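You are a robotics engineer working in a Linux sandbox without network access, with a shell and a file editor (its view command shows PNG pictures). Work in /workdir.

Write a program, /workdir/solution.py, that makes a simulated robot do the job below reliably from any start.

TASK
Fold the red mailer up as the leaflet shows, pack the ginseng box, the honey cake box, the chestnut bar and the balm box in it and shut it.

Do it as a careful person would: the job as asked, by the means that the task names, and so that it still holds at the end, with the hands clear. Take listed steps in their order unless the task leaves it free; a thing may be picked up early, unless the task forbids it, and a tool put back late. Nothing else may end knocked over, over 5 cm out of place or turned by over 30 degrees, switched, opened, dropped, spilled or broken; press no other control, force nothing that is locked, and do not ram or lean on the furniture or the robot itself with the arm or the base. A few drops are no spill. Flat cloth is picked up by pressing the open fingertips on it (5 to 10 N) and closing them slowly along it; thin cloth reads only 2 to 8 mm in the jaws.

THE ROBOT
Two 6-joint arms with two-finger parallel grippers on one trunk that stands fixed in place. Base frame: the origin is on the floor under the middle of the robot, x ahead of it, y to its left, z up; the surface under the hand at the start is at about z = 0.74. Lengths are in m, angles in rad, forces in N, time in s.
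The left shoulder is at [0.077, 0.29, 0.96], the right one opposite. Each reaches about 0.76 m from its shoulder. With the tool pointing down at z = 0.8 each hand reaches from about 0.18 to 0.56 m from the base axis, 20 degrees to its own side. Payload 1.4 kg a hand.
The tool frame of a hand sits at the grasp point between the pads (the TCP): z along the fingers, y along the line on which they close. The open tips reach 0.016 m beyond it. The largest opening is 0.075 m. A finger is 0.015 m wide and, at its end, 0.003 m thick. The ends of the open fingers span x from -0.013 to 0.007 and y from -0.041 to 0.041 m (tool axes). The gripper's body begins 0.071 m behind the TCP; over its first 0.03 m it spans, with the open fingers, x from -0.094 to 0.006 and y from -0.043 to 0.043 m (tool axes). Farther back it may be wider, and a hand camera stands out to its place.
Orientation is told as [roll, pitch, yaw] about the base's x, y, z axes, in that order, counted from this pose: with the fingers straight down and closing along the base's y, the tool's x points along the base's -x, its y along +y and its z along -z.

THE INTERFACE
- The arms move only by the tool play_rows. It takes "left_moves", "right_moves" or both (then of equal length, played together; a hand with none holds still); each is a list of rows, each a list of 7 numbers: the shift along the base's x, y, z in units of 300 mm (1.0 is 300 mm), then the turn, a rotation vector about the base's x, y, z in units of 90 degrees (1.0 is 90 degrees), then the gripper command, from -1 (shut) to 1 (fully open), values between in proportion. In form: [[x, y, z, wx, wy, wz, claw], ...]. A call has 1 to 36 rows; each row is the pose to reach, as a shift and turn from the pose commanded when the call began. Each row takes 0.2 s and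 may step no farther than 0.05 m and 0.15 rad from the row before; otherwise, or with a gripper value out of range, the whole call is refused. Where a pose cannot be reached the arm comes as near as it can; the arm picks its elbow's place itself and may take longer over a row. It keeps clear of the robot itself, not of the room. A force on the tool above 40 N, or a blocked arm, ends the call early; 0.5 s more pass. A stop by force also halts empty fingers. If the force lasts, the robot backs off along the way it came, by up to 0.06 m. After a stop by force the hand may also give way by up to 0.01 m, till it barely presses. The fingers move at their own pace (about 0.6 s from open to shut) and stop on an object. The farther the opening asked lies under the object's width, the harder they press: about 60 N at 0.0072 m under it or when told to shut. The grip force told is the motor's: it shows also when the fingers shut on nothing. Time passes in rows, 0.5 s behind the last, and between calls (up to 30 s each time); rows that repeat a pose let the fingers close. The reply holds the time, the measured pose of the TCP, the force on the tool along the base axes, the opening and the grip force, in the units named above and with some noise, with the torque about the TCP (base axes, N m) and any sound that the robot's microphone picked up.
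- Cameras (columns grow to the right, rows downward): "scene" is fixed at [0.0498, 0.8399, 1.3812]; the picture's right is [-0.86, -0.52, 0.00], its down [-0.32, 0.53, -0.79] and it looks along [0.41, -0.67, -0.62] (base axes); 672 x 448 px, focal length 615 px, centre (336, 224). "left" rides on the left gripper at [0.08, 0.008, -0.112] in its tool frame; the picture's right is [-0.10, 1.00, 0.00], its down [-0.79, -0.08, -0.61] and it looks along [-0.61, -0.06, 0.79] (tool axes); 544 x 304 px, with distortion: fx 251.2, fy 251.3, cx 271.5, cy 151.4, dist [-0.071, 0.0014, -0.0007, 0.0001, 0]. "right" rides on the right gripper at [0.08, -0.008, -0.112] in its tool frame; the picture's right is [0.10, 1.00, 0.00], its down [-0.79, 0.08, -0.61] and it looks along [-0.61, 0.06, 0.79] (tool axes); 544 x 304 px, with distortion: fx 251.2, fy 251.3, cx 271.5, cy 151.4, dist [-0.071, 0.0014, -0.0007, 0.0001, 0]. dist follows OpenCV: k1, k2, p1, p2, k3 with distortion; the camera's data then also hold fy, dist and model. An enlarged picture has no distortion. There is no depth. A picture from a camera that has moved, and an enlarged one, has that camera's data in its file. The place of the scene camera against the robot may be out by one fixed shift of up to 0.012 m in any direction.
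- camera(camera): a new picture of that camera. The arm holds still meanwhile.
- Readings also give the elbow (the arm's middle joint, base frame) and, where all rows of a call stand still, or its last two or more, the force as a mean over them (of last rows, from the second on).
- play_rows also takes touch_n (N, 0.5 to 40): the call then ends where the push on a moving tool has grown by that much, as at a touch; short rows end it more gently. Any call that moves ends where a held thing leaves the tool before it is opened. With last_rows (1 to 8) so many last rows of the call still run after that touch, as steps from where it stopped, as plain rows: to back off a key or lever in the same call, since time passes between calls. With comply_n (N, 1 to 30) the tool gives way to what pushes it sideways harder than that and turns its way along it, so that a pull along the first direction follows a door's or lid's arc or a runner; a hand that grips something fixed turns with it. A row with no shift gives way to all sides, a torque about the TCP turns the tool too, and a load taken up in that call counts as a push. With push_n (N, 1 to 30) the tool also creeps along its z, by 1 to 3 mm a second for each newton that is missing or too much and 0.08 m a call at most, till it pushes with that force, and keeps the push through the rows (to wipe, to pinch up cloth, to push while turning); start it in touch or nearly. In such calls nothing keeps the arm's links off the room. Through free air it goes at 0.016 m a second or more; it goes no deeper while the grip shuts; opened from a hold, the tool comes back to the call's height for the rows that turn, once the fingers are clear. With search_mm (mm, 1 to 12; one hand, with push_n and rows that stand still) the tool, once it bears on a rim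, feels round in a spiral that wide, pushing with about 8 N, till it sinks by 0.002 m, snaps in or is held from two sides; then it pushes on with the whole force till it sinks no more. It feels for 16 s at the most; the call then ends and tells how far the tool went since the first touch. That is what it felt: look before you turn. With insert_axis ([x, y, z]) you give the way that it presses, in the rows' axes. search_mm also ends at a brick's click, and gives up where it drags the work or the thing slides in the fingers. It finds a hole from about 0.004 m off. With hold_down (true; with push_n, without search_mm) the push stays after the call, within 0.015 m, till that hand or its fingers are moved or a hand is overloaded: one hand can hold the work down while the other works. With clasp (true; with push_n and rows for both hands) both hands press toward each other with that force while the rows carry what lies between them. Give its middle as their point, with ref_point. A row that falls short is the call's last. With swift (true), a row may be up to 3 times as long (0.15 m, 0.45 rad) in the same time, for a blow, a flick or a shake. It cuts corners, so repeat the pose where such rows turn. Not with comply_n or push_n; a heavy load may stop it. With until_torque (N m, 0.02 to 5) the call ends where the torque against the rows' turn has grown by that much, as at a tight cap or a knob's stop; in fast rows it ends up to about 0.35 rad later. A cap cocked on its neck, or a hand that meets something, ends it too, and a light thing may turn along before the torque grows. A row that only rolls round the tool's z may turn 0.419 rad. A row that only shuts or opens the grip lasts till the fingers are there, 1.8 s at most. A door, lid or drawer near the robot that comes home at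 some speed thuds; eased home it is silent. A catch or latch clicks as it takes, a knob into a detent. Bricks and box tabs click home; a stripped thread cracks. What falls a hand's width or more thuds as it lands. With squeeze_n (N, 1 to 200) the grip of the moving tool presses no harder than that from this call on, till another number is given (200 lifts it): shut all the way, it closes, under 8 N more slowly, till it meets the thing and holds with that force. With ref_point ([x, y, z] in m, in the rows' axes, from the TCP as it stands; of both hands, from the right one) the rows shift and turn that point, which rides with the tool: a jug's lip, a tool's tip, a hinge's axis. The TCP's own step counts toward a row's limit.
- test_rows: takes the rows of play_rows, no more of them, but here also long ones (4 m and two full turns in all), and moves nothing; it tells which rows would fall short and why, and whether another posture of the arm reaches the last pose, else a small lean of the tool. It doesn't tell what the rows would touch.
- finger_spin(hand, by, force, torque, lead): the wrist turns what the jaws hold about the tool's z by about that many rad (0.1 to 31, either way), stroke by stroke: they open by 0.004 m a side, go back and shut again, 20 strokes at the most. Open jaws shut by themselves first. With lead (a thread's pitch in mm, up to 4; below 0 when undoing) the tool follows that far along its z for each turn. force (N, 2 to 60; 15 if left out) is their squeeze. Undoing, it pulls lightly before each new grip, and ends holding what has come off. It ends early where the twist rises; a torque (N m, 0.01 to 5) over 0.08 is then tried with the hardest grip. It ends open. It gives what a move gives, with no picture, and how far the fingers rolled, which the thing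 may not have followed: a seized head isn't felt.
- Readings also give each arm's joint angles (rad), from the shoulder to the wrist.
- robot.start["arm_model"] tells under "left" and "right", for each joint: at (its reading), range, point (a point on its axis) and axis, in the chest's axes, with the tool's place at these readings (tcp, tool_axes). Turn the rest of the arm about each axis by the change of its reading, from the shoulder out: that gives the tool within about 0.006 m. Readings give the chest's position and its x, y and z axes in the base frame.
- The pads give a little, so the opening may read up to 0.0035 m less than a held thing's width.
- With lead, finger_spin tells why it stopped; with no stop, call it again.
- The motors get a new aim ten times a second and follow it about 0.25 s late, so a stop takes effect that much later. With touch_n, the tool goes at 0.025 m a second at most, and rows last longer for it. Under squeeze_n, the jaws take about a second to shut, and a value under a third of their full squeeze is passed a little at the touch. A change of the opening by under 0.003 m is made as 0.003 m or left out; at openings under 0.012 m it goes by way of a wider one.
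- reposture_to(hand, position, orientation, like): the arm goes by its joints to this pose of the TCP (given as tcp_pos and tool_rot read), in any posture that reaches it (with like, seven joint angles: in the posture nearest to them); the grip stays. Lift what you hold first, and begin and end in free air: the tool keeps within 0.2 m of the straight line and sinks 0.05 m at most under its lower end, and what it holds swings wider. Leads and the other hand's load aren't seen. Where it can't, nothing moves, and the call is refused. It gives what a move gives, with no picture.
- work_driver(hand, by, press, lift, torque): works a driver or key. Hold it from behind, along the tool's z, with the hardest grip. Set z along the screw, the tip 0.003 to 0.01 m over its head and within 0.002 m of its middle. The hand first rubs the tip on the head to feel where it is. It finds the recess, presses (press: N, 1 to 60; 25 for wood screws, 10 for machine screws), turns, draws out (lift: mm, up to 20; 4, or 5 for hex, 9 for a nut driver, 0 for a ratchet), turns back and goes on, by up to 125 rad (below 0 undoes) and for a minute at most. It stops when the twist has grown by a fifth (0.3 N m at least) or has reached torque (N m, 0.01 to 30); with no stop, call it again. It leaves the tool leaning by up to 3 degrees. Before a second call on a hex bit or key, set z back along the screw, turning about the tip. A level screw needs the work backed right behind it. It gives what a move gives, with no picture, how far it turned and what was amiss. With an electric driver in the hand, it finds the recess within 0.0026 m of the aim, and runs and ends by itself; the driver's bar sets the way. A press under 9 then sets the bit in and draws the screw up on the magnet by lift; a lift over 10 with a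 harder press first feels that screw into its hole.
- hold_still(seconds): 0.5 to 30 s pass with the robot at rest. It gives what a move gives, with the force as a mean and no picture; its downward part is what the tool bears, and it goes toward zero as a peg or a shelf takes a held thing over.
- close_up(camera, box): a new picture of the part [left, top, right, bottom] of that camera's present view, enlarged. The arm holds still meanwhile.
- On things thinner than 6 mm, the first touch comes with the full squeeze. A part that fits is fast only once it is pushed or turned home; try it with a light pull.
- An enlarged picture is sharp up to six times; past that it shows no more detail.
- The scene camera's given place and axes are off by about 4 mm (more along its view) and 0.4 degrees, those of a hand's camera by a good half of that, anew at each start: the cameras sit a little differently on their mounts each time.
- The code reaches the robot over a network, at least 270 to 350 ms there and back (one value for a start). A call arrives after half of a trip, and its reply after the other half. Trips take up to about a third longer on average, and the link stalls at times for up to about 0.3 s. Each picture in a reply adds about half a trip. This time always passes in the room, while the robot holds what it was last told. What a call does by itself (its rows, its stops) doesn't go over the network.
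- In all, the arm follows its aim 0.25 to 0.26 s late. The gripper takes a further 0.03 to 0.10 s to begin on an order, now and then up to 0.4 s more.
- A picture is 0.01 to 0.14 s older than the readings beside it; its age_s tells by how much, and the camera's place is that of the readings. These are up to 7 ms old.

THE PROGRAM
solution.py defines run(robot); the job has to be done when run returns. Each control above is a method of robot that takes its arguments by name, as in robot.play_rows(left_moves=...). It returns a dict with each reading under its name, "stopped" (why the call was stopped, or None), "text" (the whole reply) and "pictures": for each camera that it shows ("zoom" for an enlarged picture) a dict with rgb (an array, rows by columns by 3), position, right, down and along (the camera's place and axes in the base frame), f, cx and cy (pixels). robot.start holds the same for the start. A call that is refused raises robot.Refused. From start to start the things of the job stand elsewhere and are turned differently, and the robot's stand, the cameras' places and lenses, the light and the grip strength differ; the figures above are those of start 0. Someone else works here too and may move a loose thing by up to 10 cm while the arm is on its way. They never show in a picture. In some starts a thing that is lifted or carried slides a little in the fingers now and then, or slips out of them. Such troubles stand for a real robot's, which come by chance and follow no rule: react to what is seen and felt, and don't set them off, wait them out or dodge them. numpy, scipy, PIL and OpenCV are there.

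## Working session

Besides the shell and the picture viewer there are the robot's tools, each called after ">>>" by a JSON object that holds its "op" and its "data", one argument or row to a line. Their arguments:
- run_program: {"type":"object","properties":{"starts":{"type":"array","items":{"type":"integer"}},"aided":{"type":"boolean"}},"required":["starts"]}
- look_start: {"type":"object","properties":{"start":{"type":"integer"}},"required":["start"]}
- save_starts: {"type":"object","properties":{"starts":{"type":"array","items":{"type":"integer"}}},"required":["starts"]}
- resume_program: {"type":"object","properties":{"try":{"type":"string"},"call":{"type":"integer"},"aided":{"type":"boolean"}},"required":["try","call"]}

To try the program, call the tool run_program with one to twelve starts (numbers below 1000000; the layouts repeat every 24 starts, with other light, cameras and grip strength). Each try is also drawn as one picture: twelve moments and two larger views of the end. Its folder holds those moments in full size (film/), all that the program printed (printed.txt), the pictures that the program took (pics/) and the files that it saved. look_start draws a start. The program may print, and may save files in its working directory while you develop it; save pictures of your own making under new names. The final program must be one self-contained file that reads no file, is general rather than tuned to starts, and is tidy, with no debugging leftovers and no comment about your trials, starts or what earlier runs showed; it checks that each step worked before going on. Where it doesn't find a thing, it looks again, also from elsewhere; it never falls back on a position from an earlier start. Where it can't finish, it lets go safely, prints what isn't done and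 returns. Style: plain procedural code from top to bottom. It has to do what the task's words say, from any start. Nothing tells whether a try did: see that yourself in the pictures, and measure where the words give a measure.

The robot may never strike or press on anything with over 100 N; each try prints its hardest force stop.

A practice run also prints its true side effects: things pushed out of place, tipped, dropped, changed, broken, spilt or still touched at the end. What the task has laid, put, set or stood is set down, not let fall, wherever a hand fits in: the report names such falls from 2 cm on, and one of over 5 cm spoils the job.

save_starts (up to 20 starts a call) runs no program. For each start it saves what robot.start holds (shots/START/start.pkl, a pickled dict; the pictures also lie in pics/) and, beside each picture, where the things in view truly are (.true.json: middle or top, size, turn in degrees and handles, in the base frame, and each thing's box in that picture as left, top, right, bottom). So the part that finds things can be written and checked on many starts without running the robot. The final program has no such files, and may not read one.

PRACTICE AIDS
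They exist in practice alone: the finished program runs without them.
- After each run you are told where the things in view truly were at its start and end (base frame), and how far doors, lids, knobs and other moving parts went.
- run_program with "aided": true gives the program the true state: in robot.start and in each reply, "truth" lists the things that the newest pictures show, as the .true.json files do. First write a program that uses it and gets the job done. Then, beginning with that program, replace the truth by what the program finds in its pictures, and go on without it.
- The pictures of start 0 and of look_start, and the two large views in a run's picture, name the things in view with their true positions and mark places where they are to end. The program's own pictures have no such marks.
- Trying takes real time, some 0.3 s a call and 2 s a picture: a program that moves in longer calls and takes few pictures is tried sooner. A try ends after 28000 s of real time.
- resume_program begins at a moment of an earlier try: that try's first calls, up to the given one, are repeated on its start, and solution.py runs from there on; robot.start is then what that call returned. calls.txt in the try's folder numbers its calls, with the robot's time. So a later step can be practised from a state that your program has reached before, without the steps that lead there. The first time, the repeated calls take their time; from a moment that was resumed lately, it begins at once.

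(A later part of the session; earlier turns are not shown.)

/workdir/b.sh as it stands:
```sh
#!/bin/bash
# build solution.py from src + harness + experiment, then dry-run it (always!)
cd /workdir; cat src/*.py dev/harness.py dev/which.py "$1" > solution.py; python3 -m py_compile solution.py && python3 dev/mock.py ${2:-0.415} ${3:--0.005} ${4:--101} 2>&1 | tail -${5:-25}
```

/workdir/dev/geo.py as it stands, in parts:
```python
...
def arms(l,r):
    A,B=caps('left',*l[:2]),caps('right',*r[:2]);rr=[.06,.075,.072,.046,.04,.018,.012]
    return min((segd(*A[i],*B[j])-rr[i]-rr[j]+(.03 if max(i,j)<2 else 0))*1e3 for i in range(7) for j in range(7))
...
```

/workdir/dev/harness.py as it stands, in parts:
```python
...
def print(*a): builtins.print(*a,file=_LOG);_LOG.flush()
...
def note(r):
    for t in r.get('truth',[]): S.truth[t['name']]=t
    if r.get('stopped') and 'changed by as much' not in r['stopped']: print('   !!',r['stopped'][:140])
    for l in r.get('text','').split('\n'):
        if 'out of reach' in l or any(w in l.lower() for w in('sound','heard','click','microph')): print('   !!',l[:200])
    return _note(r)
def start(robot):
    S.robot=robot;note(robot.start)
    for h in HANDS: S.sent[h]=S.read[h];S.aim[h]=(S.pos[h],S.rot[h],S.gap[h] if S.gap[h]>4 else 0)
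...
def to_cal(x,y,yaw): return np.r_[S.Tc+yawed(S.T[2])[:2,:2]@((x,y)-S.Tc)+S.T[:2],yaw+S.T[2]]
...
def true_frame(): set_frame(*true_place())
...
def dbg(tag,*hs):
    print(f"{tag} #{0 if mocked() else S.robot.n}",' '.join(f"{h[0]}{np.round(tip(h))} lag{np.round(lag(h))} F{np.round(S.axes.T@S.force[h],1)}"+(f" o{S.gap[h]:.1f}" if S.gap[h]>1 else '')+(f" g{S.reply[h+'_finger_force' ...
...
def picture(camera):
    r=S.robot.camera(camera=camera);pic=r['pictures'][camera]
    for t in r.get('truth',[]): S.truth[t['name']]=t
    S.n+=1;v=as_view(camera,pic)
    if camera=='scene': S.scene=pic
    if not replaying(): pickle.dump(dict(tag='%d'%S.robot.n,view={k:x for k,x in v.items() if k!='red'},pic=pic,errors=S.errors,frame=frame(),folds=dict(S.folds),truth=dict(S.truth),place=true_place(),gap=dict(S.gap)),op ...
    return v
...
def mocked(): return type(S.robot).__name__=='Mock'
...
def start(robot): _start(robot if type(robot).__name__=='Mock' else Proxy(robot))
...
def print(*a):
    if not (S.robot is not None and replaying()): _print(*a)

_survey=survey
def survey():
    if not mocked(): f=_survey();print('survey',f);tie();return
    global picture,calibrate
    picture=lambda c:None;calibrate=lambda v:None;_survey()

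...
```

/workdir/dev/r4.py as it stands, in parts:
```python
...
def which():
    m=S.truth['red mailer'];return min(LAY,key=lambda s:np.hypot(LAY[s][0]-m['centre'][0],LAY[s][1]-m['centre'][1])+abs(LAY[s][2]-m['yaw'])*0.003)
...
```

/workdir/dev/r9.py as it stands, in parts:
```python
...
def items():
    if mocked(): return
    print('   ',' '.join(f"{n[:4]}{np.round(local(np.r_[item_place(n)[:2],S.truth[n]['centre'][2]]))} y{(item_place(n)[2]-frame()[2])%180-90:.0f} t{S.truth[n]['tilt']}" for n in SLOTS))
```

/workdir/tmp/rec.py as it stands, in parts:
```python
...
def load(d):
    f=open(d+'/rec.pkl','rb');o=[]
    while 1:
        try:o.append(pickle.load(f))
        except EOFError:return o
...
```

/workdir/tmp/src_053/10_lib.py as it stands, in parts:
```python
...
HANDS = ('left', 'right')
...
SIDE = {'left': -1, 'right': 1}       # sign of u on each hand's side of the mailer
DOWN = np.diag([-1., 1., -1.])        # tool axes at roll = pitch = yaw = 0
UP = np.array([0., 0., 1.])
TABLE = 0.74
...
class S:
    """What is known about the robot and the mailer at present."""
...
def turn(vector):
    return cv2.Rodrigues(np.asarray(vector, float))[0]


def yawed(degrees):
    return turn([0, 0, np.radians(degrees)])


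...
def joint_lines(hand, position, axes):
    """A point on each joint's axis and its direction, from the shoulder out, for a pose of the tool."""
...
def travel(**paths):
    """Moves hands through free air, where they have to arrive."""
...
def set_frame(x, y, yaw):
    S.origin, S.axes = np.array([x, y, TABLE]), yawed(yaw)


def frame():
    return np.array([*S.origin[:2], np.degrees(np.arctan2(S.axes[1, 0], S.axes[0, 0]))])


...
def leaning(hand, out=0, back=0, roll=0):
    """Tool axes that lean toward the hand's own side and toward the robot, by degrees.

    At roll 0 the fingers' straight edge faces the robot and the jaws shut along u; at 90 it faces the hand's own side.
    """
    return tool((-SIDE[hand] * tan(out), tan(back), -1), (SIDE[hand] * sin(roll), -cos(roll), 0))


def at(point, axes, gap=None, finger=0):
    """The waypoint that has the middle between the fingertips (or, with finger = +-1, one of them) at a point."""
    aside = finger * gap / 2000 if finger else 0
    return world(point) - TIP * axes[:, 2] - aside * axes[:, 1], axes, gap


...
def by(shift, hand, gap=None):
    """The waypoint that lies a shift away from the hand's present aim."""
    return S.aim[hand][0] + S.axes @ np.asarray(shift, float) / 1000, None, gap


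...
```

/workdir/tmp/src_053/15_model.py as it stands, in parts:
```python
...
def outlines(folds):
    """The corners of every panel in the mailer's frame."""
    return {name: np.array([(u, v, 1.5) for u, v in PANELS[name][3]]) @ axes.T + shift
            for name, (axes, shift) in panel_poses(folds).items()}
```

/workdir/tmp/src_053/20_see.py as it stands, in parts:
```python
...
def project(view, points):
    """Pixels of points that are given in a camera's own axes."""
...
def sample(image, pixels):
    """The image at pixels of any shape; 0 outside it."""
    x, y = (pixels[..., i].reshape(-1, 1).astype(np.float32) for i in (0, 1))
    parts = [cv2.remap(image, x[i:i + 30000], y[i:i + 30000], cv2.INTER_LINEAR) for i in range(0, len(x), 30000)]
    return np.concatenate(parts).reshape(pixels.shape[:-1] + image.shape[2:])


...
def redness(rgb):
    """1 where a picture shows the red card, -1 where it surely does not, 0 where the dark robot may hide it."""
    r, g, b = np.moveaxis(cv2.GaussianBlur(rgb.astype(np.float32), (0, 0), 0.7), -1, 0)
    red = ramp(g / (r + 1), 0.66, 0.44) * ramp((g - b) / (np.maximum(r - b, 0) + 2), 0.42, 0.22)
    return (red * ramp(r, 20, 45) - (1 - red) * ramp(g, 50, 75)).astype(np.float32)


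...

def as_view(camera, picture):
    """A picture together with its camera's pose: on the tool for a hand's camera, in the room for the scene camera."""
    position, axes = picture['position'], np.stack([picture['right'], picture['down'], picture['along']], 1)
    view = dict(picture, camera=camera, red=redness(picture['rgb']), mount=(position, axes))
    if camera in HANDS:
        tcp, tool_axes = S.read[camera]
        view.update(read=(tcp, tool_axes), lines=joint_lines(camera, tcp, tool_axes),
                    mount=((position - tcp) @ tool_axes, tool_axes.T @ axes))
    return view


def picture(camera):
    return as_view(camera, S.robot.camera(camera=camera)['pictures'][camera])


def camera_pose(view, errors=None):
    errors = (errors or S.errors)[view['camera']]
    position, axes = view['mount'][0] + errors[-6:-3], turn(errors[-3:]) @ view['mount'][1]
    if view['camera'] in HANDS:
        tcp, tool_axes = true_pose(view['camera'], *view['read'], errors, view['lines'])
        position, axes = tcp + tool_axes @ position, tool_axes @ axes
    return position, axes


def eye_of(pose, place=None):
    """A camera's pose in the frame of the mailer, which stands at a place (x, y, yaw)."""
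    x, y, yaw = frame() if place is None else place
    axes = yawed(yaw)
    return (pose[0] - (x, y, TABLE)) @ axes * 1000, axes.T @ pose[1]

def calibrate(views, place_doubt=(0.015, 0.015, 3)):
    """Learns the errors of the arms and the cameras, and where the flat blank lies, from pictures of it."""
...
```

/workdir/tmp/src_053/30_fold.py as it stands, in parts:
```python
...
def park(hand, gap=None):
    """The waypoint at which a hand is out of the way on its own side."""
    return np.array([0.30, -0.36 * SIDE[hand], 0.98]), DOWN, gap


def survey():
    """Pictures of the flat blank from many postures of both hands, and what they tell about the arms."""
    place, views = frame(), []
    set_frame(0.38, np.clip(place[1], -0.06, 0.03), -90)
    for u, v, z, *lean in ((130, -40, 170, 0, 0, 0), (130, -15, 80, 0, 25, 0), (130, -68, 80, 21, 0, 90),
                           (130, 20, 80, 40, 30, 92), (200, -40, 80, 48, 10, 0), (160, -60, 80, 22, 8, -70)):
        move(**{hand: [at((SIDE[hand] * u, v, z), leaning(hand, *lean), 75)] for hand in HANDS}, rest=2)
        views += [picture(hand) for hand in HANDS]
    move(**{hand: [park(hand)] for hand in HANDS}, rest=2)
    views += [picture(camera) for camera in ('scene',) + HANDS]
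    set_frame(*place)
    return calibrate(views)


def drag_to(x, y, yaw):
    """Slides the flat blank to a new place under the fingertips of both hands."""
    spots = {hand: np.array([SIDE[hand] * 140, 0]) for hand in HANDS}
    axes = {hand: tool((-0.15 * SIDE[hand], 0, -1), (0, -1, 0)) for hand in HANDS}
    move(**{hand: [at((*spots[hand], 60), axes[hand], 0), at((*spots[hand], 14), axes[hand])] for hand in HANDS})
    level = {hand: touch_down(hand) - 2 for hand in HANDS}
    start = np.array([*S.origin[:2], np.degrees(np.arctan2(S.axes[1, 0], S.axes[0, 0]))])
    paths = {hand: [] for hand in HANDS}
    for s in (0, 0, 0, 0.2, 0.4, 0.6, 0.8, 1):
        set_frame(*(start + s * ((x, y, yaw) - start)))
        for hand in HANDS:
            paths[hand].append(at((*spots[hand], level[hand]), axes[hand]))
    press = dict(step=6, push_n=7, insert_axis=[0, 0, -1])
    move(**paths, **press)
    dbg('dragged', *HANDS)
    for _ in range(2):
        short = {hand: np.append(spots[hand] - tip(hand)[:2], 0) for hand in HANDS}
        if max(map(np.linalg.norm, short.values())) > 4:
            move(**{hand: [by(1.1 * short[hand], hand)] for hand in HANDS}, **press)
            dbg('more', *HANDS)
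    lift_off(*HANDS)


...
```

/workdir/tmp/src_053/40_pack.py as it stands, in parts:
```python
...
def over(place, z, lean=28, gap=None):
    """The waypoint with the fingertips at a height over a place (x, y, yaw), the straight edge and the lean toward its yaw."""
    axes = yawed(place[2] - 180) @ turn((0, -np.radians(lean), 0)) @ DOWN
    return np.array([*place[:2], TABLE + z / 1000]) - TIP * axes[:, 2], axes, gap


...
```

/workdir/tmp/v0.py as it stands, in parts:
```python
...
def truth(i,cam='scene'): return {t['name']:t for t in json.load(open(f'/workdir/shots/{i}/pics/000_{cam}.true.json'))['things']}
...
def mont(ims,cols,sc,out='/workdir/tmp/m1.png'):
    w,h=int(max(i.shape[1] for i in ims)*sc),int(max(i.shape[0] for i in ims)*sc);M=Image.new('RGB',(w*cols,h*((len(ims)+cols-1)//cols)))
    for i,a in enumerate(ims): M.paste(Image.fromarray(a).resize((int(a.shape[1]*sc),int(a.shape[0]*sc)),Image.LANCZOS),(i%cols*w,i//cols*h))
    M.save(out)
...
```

View /workdir/tmp/m2.png

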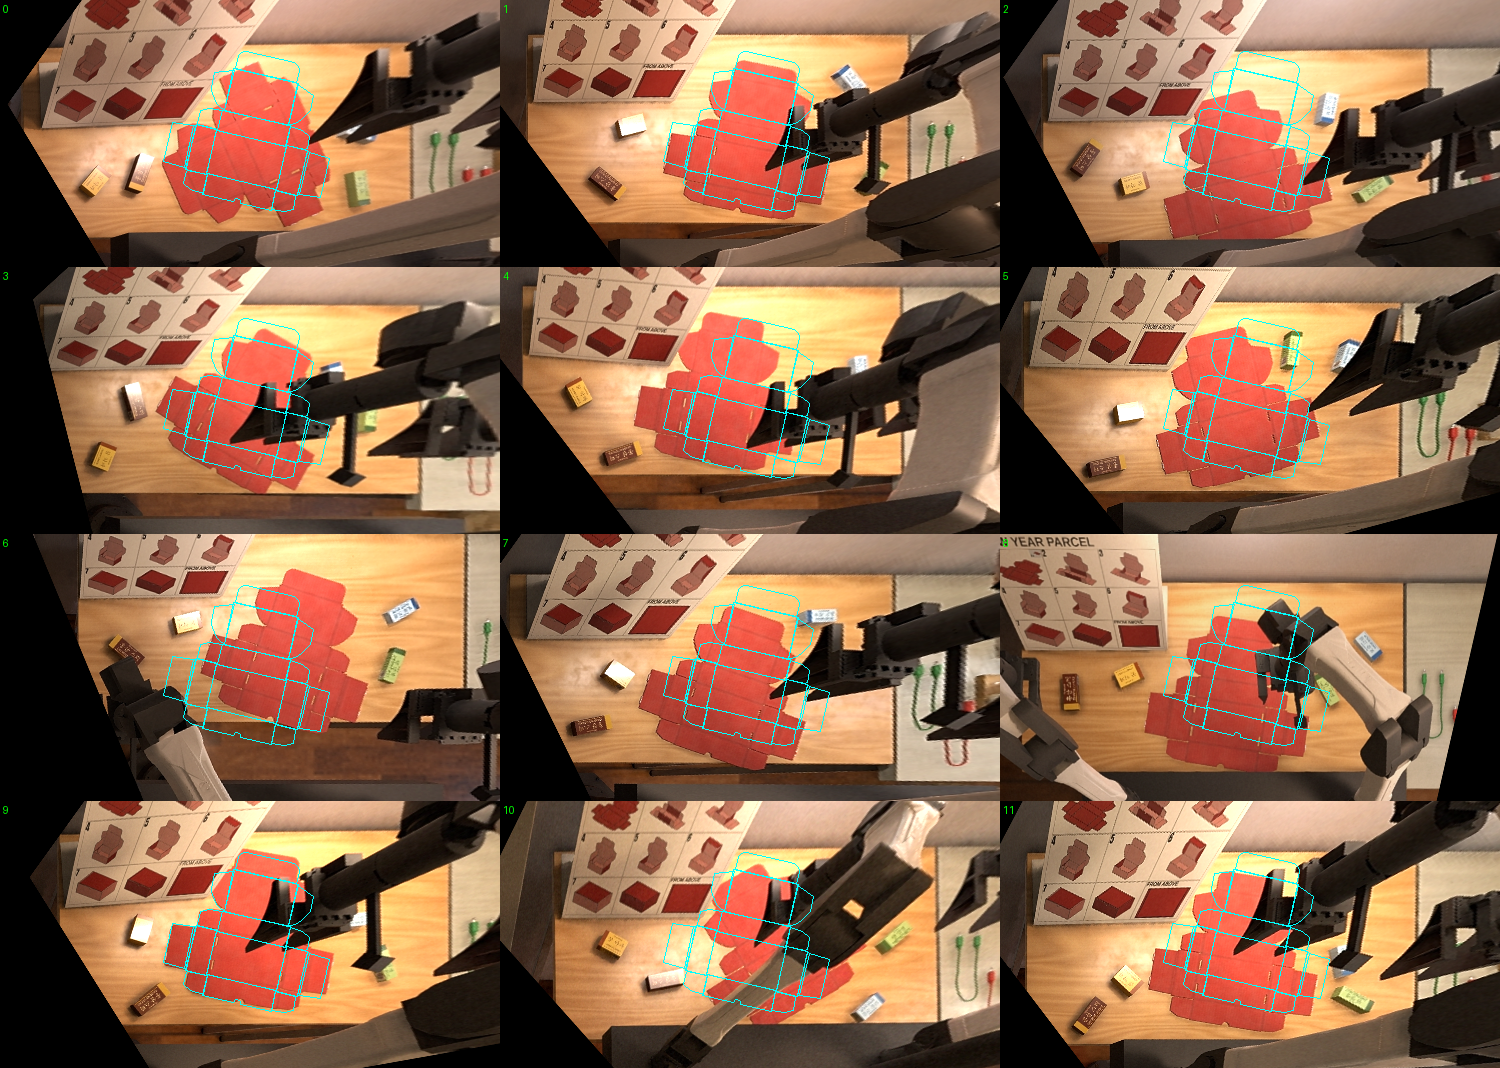

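View /workdir/tmp/m1.png

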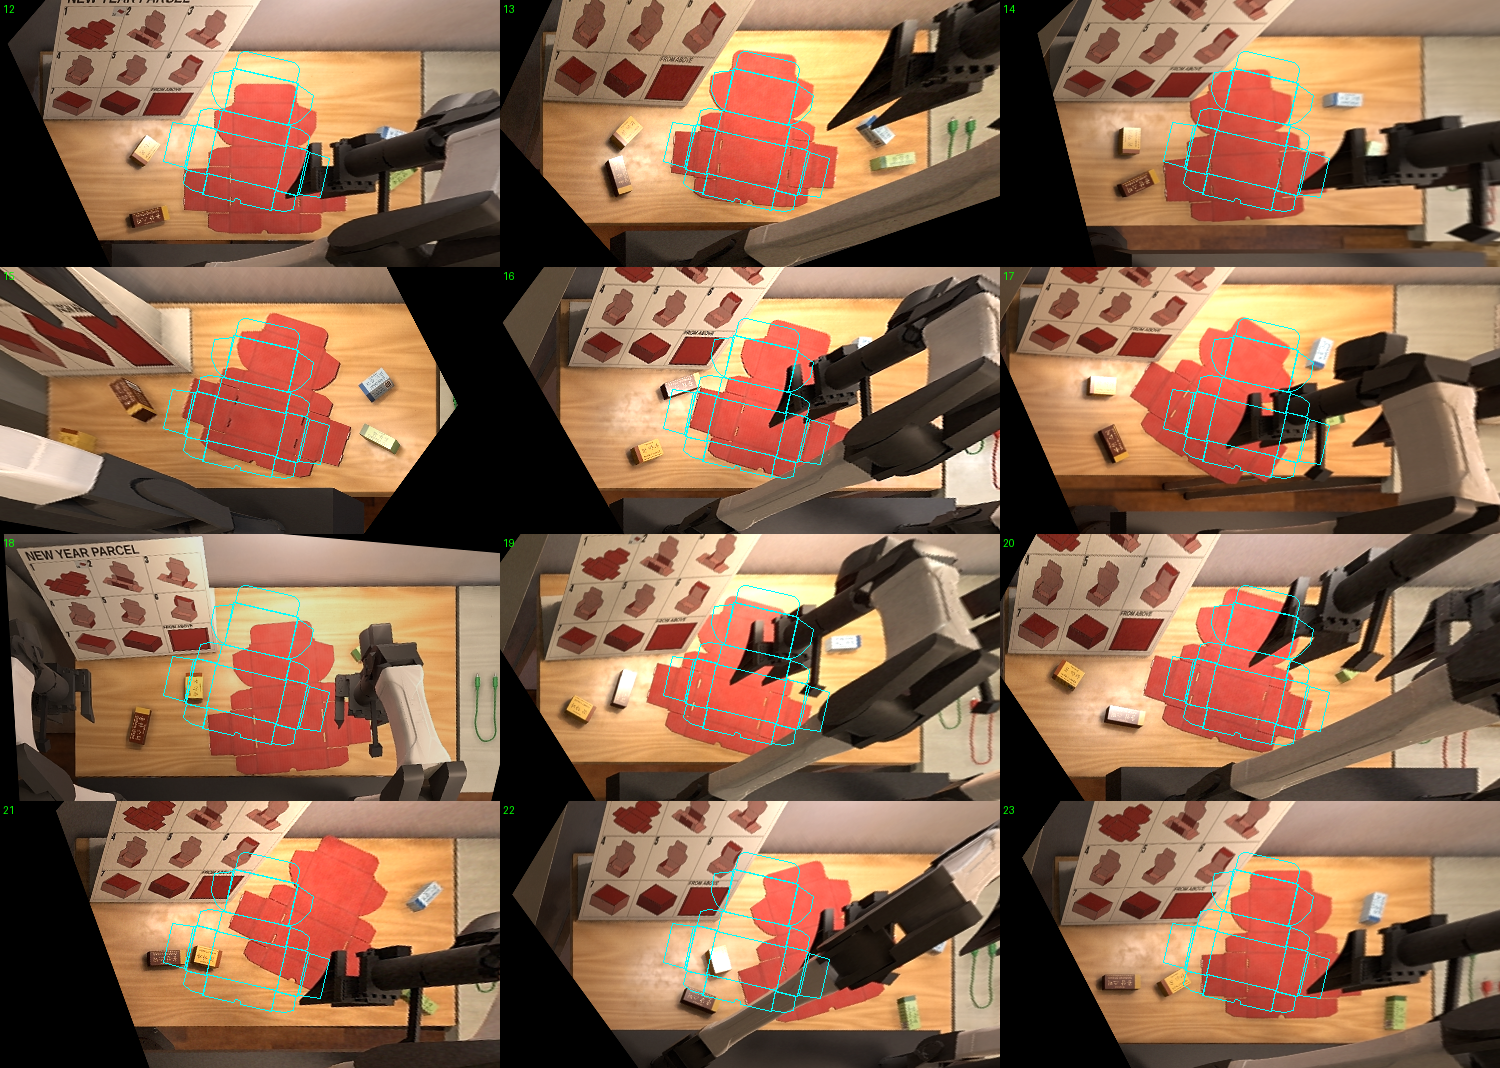

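```bash
cd /workdir; cat > tmp/t11.py <<'E'
exec(open('tmp/v0.py').read())
c=pickle.load(open('shots/9/start.pkl','rb'))['pictures']['scene']
def ray(u,v): return c['along']+c['right']*(u-c['cx'])/c['f']+c['down']*(v-c['cy'])/c['f']
def hit(u,v,k,val): r=ray(u,v);return c['position']+r*(val-c['position'][k])/r[k]
np.set_printoptions(precision=3)
br=hit(299,218,2,.742);print(c['position'],br,hit(95,412,2,.742),hit(205,48,1,br[1]))
for s in range(24):
    p=pickle.load(open(f'shots/{s}/start.pkl','rb'));c=p['pictures']['scene'];print(s,c['position'],round(c['f']),np.round(p['left_tcp_pos'],2),np.round(p['right_tcp_pos'],2),p['chest position'])
ims=[pickle.load(open(f'shots/{s}/start.pkl','rb'))['pictures'][k]['rgb'] for s,k in((15,'scene'),(9,'scene'),(18,'scene'),(6,'scene'))]
mont(ims,2,1)
E
python3 tmp/t11.py; cat dev/kin.py dev/coll.py
```

```text
[0.141 0.73  1.424] [0.605 0.108 0.742] [0.612 0.541 0.742] [0.762 0.108 1.006]
0 [0.05  0.84  1.381] 615 [0.31 0.13 0.98] [ 0.34 -0.2   0.95] [-0.0003, 0.0002, 0.96]
1 [0.093 0.779 1.516] 487 [0.31 0.11 0.95] [ 0.33 -0.52  0.95] [0.0001, 0.0, 0.9601]
2 [0.057 0.755 1.512] 494 [0.25 0.11 1.02] [ 0.25 -0.1   1.02] [0.0001, 0.0001, 0.96]
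3 [0.235 0.822 1.46 ] 482 [0.34 0.2  0.95] [ 0.32 -0.1   0.95] [0.0001, -0.0001, 0.9602]
4 [0.123 0.707 1.551] 477 [0.29 0.17 1.01] [ 0.32 -0.09  0.95] [-0.0002, -0.0001, 0.9599]
5 [0.025 0.815 1.413] 584 [0.29 0.17 1.02] [ 0.28 -0.44  0.95] [0.0, -0.0, 0.9599]
6 [0.312 0.557 1.648] 431 [0.28 0.42 0.99] [ 0.29 -0.16  1.01] [0.0001, -0.0001, 0.96]
7 [0.164 0.937 1.379] 522 [0.34 0.2  0.95] [ 0.26 -0.07  0.98] [-0.0, 0.0, 0.9598]
8 [0.066 0.12  1.854] 510 [0.3  0.55 0.95] [ 0.33 -0.07  0.95] [-0.0001, -0.0, 0.9599]
9 [0.141 0.73  1.424] 615 [0.36 0.17 0.95] [ 0.29 -0.16  0.98] [0.0001, -0.0002, 0.9598]
10 [-0.233  0.813  1.759] 615 [0.32 0.09 0.95] [ 0.3  -0.26  1.02] [0.0001, 0.0, 0.9599]
11 [0.023 0.785 1.453] 519 [0.31 0.25 0.98] [ 0.27 -0.06  0.97] [0.0001, 0.0001, 0.9598]
12 [0.161 0.728 1.584] 507 [0.27 0.03 0.95] [ 0.33 -0.21  0.95] [0.0001, 0.0, 0.9599]
13 [-0.004  0.768  1.374] 615 [0.32 0.11 0.99] [ 0.3  -0.14  1.02] [0.0, -0.0, 0.9599]
14 [0.261 0.869 1.387] 504 [0.32 0.11 0.95] [ 0.31 -0.11  0.95] [0.0002, -0.0, 0.96]
15 [-0.033 -0.824  1.175] 615 [0.35 0.48 0.95] [ 0.33 -0.22  0.98] [-0.0, 0.0002, 0.9601]
16 [-0.063  0.946  1.685] 615 [0.32 0.1  0.95] [ 0.23 -0.5   1.  ] [0.0, -0.0001, 0.96]
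17 [0.12  1.076 1.755] 615 [0.31 0.25 0.98] [ 0.32 -0.09  0.95] [0.0, 0.0001, 0.9598]
18 [ 0.1   -0.036  1.815] 500 [0.3  0.4  0.95] [ 0.28 -0.28  0.95] [0.0001, -0.0002, 0.9598]
19 [-0.076  0.957  1.712] 615 [0.35 0.18 0.95] [ 0.31 -0.13  0.95] [0.0, 0.0, 0.9601]
20 [-0.045  0.832  1.442] 504 [0.35 0.18 0.95] [ 0.32 -0.09  0.95] [0.0001, -0.0001, 0.9601]
21 [0.249 0.667 1.507] 460 [ 0.27 -0.    0.95] [ 0.34 -0.37  0.95] [-0.0001, -0.0, 0.96]
22 [-0.166  0.799  1.698] 615 [ 0.27 -0.02  0.95] [ 0.27 -0.29  1.02] [0.0, -0.0001, 0.9601]
23 [0.123 0.772 1.433] 499 [0.27 0.03 0.95] [ 0.37 -0.32  0.95] [-0.0, -0.0, 0.9598]
LIM=np.array([[-2.58,3.01],[-1.535,2.059],[0.035,3.054],[-1.535,1.535],[0.035,3.106],[-2.059,2.059]])
def ik(h,p,R):
    """joint angles, joint points, spare reach"""
    s=1. if h=='left' else -1.
    W=np.asarray(p)-0.1663*R[:,2]-0.0439*R[:,0]
    B=np.array([0.06,0.3*s,0.96]);d=W-B
    az=np.arctan2(d[1],d[0]);e=np.array([np.cos(az),np.sin(az),0]);n=np.array([-e[1],e[0],0])
    z=R[:,2];a5=np.arctan2(z@e,z[2])
    if a5<-np.pi/2+0.6: a5+=2*np.pi
    d5=np.sin(a5)*e+np.cos(a5)*np.array([0,0,1.])
    side=np.arcsin(np.clip(z@n,-1,1))
    P5=W-0.074*d5;r=(P5-B)@e-0.02;zz=P5[2]-B[2];L=np.hypot(r,zz)
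    l1,l2=0.264,0.2522
    b=np.arccos(np.clip((L*L-l1*l1-l2*l2)/(2*l1*l2),-1,1))
    q2=np.arctan2(r,zz)-np.arctan2(l2*np.sin(b),l1+l2*np.cos(b))
    q4=b+0.2404;q5=a5-q2-q4
    a6=np.cross(d5,n);y0=np.cross(a6,z)
    roll=np.arctan2(-R[:,0]@y0,-R[:,0]@a6)
    q=np.array([-s*az,q2,q4,q5,np.pi/2+s*side,s*roll])
    E=B+e*(0.02+l1*np.sin(q2))+np.array([0,0,l1*np.cos(q2)])
    return q,(B+0.02*e,E,P5,W),l1+l2-L
def margin(h,p,R):
    q,_,sp=ik(h,p,R)
    return min((q-LIM[:,0]).min(),(LIM[:,1]-q).min(),sp*10)
def segd(a,b,c,d):
    u,v,w=b-a,d-c,a-c;A,B,C,D,E=u@u,u@v,v@v,u@w,v@w
    s=np.clip((B*E-C*D)/max(A*C-B*B,1e-12),0,1);t=np.clip((B*s+E)/max(C,1e-12),0,1);s=np.clip((B*t-D)/max(A,1e-12),0,1)
    return np.linalg.norm(w+s*u-t*v)
def caps(h,p,R):
    q,(B,E,P5,W),_=ik(h,p,R);x,y,z=R.T
    return [(B,E),(E,P5),(P5,W),(W,W+0.05*z),(p-0.1*z-0.07*x,p-0.1*z-0.01*x),(p-0.118*z+0.04*x,p-0.118*z+0.08*x),(p-0.06*z-0.02*x,p+0.005*z)]
```

View /workdir/tmp/m1.png

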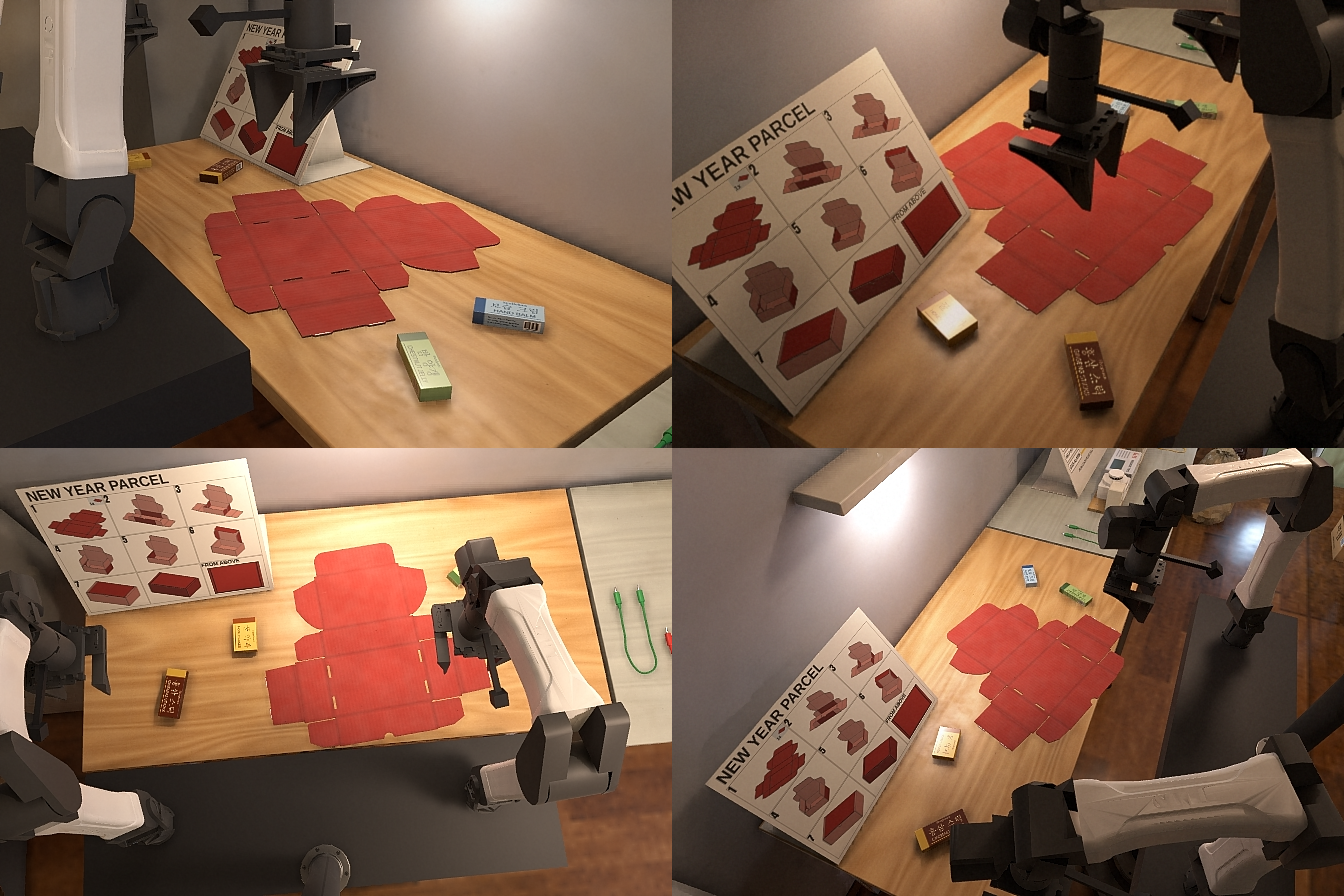

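```bash
cd /workdir; python3 - <<'E'
s=open('src/20_see.py').read()
s=s.replace('''def as_view(camera, picture):
    """A picture together with its camera's pose: on the tool for a hand's camera, in the room for the scene camera."""
    position, axes = picture['position'], np.stack([picture['right'], picture['down'], picture['along']], 1)
    view = dict(picture, camera=camera, red=redness(picture['rgb']), mount=(position, axes))
    if camera in HANDS:
        tcp, tool_axes = S.read[camera]
        view.update(read=(tcp, tool_axes), lines=joint_lines(camera, tcp, tool_axes),
                    mount=((position - tcp) @ tool_axes, tool_axes.T @ axes))
    return view
''','''def as_view(camera, picture):
    """A picture together with its camera's pose: on the tool for a hand's camera, in the room for the scene camera."""
    position, axes = picture['position'], np.stack([picture['right'], picture['down'], picture['along']], 1)
    view = dict(picture, camera=camera, mount=(position, axes))
    if camera in HANDS:
        tcp, tool_axes = S.read[camera]
        view.update(read=(tcp, tool_axes), lines=joint_lines(camera, tcp, tool_axes),
                    mount=((position - tcp) @ tool_axes, tool_axes.T @ axes))
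    view['clear'], red = clear_of_arms(view), redness(picture['rgb'])
    view['red'] = np.maximum(red, red * view['clear'])
    return view


def clear_of_arms(view):
    """1 where a picture is not covered by an arm, else 0."""
    (position, axes), clear = camera_pose(view), np.ones(view['rgb'].shape[:2], np.float32)
    for hand in HANDS:
        foot, shoulder, elbow, pitch, wrist, _ = (point for point, _ in joint_lines(hand, S.pos[hand], S.rot[hand]))
        limbs = [(foot - 0.08 * UP, shoulder, 0.06), (shoulder, elbow, 0.055), (elbow, pitch, 0.06)]
        if hand != view['camera']:
            tips, palm, eye = (S.pos[hand] + S.rot[hand] @ point for point in ((0, 0, 0), (-0.045, 0, -0.085), (0.085, 0, -0.118)))
            limbs += [(pitch, wrist, 0.05), (wrist, palm, 0.07), (palm, tips, 0.045), (palm, eye, 0.025)]
        for start, end, radius in limbs:
            points = (np.linspace(start, end, 14) - position) @ axes
            points = points[(np.abs(points[:, :2]) < 1.6 * points[:, 2:]).all(1)]
            for pixel, depth in zip(project(view, points).astype(int), points[:, 2]):
                cv2.circle(clear, pixel.tolist(), int(view['f'] * radius / depth), 0, -1)
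    return clear
''')
s+='''

# ---------------------------------------------------------------- the table from above

CELL = 0.004
GROUND = np.stack(np.meshgrid(np.arange(0.08, 1, CELL), np.arange(-0.85, 0.8, CELL), [TABLE], indexing='ij'), -1)[:, :, 0]


def from_above(view, image, height=0):
    """An image that belongs to a view, laid out on the table or on a level above it; 0 where the camera does not see."""
    position, axes = camera_pose(view)
    return sample(image, project(view, (GROUND + height * UP - position) @ axes))


def stencil(polygons, yaw, reach):
    """Polygons (mm), turned by a yaw and drawn in the table's cells about the middle of a square."""
    drawn = np.zeros((2 * reach + 1, 2 * reach + 1), np.uint8)
    for corners in polygons:
        cells = np.asarray(corners, float)[:, :2] @ yawed(yaw)[:2, :2].T / 1000 / CELL + reach
        cv2.fillPoly(drawn, [np.round(cells[:, ::-1] * 16).astype(np.int32)], 1, shift=4)
    return drawn.astype(np.float32)


def find_blank(views):
    """Searches the whole table for the flat blank; gives the share of it that the best place explains."""
    red = np.stack([from_above(view, view['red']) for view in views])
    red, best = red.sum(0) / np.maximum(np.abs(red).sum(0), 0.5), (0, None)
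    for yaw in range(-270, 90, 4):
        blank = stencil(outlines({}).values(), yaw, 84)
        match = cv2.filter2D(red, -1, blank / blank.sum(), borderType=cv2.BORDER_CONSTANT)
        if match.max() > best[0]:
            best = match.max(), (*GROUND.reshape(-1, 3)[match.argmax(), :2], yaw)
    if best[1]:
        set_frame(*best[1])
    return best[0]
'''
open('src/20_see.py','w').write(s)
s=open('src/30_fold.py').read()
a=s.index('def survey');b=s.index('def drag_to')
s=s[:a]+'''def overview():
    """Pictures of the whole table from high up."""
    views = []
    for x, y, roll in ((0.42, 0.15, 0), (0.46, 0.36, 0), (0.36, 0.52, 80), (0.24, 0.40, 0)):
        travel(**{hand: [(np.array([x, -SIDE[hand] * y, 0.99]), yawed(SIDE[hand] * roll) @ DOWN, 75)] for hand in HANDS})
        views += [picture(camera) for camera in HANDS + (('scene',) if y > 0.38 else ())]
    return views


def survey():
    """Pictures of the flat blank from many postures of both hands, and what they tell about the arms."""
    high, low = overview(), []
    print('blank', find_blank(high), frame())
    place = frame()
    set_frame(0.38, np.clip(place[1], -0.1, 0.03), -90)
    for u, v, z, *lean in ((130, -40, 170, 0, 0, 0), (130, -15, 80, 0, 25, 0), (130, -68, 80, 21, 0, 90),
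                           (130, 20, 80, 40, 30, 92), (200, -40, 80, 48, 10, 0), (160, -60, 80, 22, 8, -70)):
        travel(**{hand: [at((SIDE[hand] * u, v, z), leaning(hand, *lean), 75)] for hand in HANDS})
        low += [picture(hand) for hand in HANDS]
    set_frame(*place)
    return calibrate(high + low)


'''+s[b:]
open('src/30_fold.py','w').write(s)
s=open('dev/harness.py').read()
s=s.replace("view={k:x for k,x in v.items() if k!='red'},pic=pic,","view={k:x for k,x in v.items() if k not in('red','clear')},pos=dict(S.pos),rot=dict(S.rot),pic=pic,")
s=s.replace("""    global picture,calibrate
    picture=lambda c:None;calibrate=lambda v:None;_survey()""","""    global picture,calibrate,find_blank
    picture=lambda c:None;calibrate=find_blank=lambda v:None;_survey()""")
open('dev/harness.py','w').write(s)
E
cat > dev/r10.py <<'E'
def run(robot):
    start(robot);true_frame();t=frame();print('layout',which(),t);survey();dbg('survey')
    pickle.dump(dict(errors=S.errors,frame=frame(),T=S.T,Tc=S.Tc,truth=S.truth),open('cal.pkl','wb'))
    travel(**{h:[by((0,0,80),h),park(h)] for h in HANDS})
    for pair in (('ginseng box','chestnut bar'),('honey cake box','balm box')):
        W={}
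        for h,n in zip(HANDS,pair):
            x,y,yaw=item_place(n);roll=(SIDE[h]*(yaw-180)+70)%180-70;pl=np.array([x,y,180+SIDE[h]*roll])
            out=np.array([x-.06,y+.3*SIDE[h],0]);far=np.linalg.norm(out);lean=np.interp(far,(.44,.6),(0,26))
            axes=turn(np.cross(out/far,UP)*np.radians(lean))@over(pl,0,0)[1]
            W[h]=[(np.array([x,y,TABLE+.018])-.135*axes[:,2]+.012*axes[:,0],axes,75)]
        travel(**W);dbg('look')
        for c in HANDS: picture(c)
def item_place(name):
    if mocked(): return {'ginseng box':(.3,.245,127),'honey cake box':(.62,.18,103),'chestnut bar':(.397,-.38,-159),'balm box':(.65,-.2,-88)}[name]
    t=S.truth[name];return to_cal(*t['centre'][:2],t['yaw'])
E
./b.sh dev/r10.py 0.415 -0.005 -101; ./b.sh dev/r10.py 0.392 -0.242 -74
cat > tmp/t12.py <<'E'
exec(open('tmp/v0.py').read())
for s in range(24):
    r=pickle.load(open(f'shots/{s}/start.pkl','rb'));note(r);V=[as_view(c,p) for c,p in r['pictures'].items()]
    t0=time.time();q=find_blank(V);m=truth(s)['red mailer'];print(s,round(float(q),2),(frame()-(*m['centre'][:2],m['yaw']))*(1e3,1e3,1),round(time.time()-t0,1),end=' | ')
    if s in(9,10,18): globals().setdefault('I',[]).extend([(v['rgb']*(.5+.5*v['clear'][...,None])).astype(np.uint8) for v in V[:2]])
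mont(I,3,.7)
E
python3 tmp/t12.py
```

```text
(0.415, -0.005, -101.0)
  survey: lJ=-9(j4) lreach=10 rJ=-9(j4) rreach=10
  time 37
(0.392, -0.242, -74.0)
  survey: lJ=-9(j4) lreach=10 rJ=-9(j4) rreach=10
  time 37
0 0.87 [  4. -20.  -1.] 1.9 | 1 0.86 [ 6. -9. -1.] 1.8 | 2 0.85 [-2. -3. -1.] 1.6 | 3 0.8 [ -4. -13.   2.] 1.4 | 4 0.81 [ 3.  6. -1.] 1.3 | 5 0.76 [ 3.  4. -1.] 1.3 | 6 0.74 [ 70.  -4. 230.] 1.3 | 7 0.88 [ -8. -16.  -1.] 1.0 | 8 0.92 [12.  4. -3.] 1.0 | 9 0.89 [  5. -17.  -1.] 1.0 | 10 0.79 [1. 2. 3.] 1.3 | 11 0.83 [ -1. -11.   1.] 1.1 | 12 0.9 [ 8. -4.  0.] 0.9 | 13 0.8 [  3. -14.  -2.] 0.9 | 14 0.85 [ 5.  3. -3.] 1.1 | 15 0.93 [ 5. 11. -2.] 1.2 | 16 0.82 [ 4.  1. -4.] 1.2 | 17 0.93 [ -1. -13.   0.] 1.2 | 18 0.87 [ 3.  1. -1.] 0.9 | 19 0.79 [-7. -4.  0.] 1.1 | 20 0.83 [-4.  3.  0.] 1.1 | 21 0.86 [  8. -11.  -0.] 1.2 | 22 0.86 [-12.   0.   0.] 1.2 | 23 0.87 [-7.  7.  0.] 1.1 | 
```

View /workdir/tmp/m1.png

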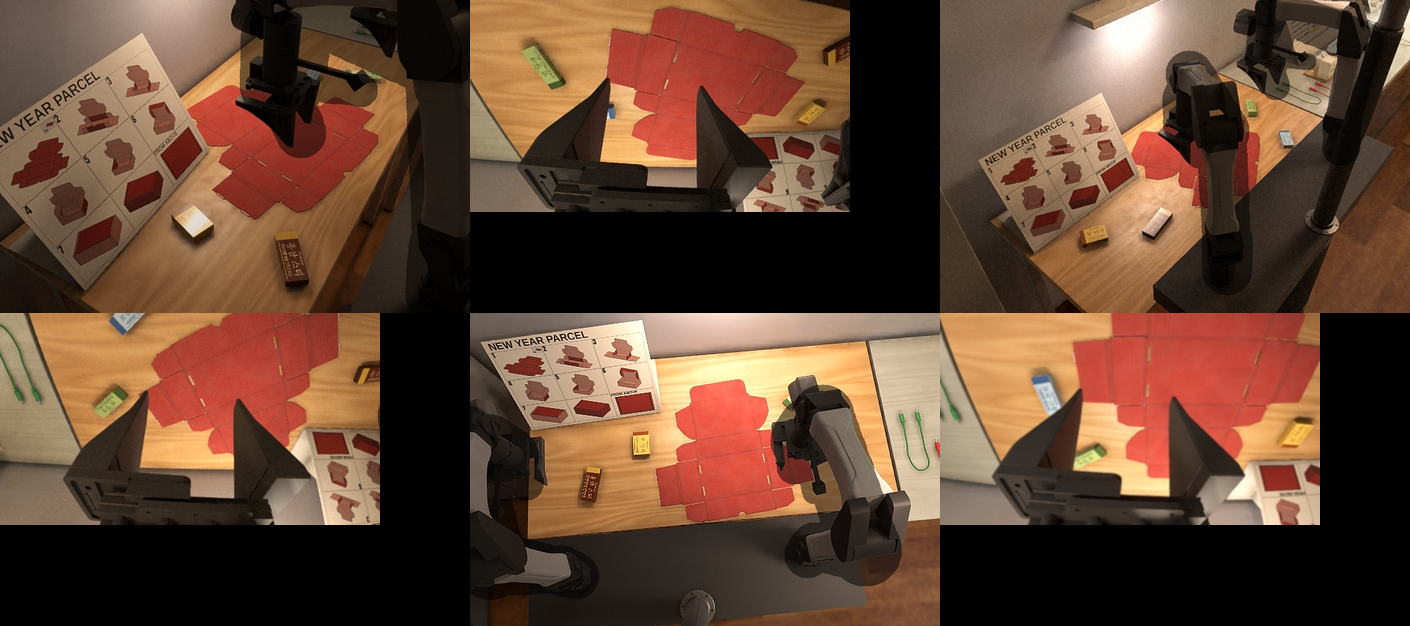

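```bash
cd /workdir; python3 - <<'E'
s=open('src/20_see.py').read()
s=s.replace('''        blank = stencil(outlines({}).values(), yaw, 84)
        match = cv2.filter2D(red, -1, blank / blank.sum(), borderType=cv2.BORDER_CONSTANT)
''','''        match = cv2.filter2D(red, -1, against_surroundings(stencil(outlines({}).values(), yaw, 92), 8) / 2, borderType=cv2.BORDER_CONSTANT)
''')
s=s.replace('''def find_blank(views):''','''def against_surroundings(shape, width):
    """The filter that takes the mean within a shape less the mean in a band around it."""
    band = cv2.dilate(shape, np.ones((3, 3)), iterations=width) - shape
    return shape / shape.sum() - band / band.sum()


def find_blank(views):''')
open('src/20_see.py','w').write(s)
s=open('src/30_fold.py').read()
s=s.replace("((0.42, 0.15, 0), (0.46, 0.36, 0), (0.36, 0.52, 80), (0.24, 0.40, 0))","((0.34, 0.16, 0), (0.41, 0.36, 0), (0.33, 0.52, 80), (0.24, 0.40, 0))").replace("-SIDE[hand] * y, 0.99]","-SIDE[hand] * y, 0.96]")
open('src/30_fold.py','w').write(s)
E
./b.sh dev/r10.py 0.415 -0.005 -101; python3 tmp/t12.py
```

```text
(0.415, -0.005, -101.0)
  survey: lJ=5(j6) rJ=5(j6)
  time 37
0 0.78 [ 20. -12.   3.] 1.3 | 1 0.83 [ 6. -9. -1.] 1.2 | 2 0.67 [ 2. -7. -1.] 1.1 | 3 0.71 [ 0. -9. -2.] 0.9 | 4 0.77 [ 3.  6. -1.] 0.9 | 5 0.76 [ 3.  4. -1.] 0.9 | 6 0.6 [ 10. -16.  -2.] 1.1 | 7 0.72 [  0. -24.   3.] 0.9 | 8 0.81 [16.  4.  1.] 1.1 | 9 0.83 [  5. -21.  -1.] 1.1 | 10 0.75 [ 5. -2.  3.] 1.2 | 11 0.77 [  3. -11.   1.] 1.2 | 12 0.87 [ 8. -4.  0.] 1.2 | 13 0.75 [  3. -14.  -2.] 1.3 | 14 0.78 [ 1. -5.  1.] 1.5 | 15 0.89 [ 9. 15. -2.] 1.4 | 16 0.7 [ 8. -7.  0.] 1.0 | 17 0.83 [  3. -13.   0.] 1.0 | 18 0.78 [ 3. -3. -1.] 1.2 | 19 0.74 [-3. -4.  0.] 1.2 | 20 0.79 [0. 3. 0.] 1.3 | 21 0.73 [  8. -11.  -0.] 1.3 | 22 0.87 [-8.  0.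  0.] 1.3 | 23 0.84 [-7.  7.  0.] 1.4 | 
```

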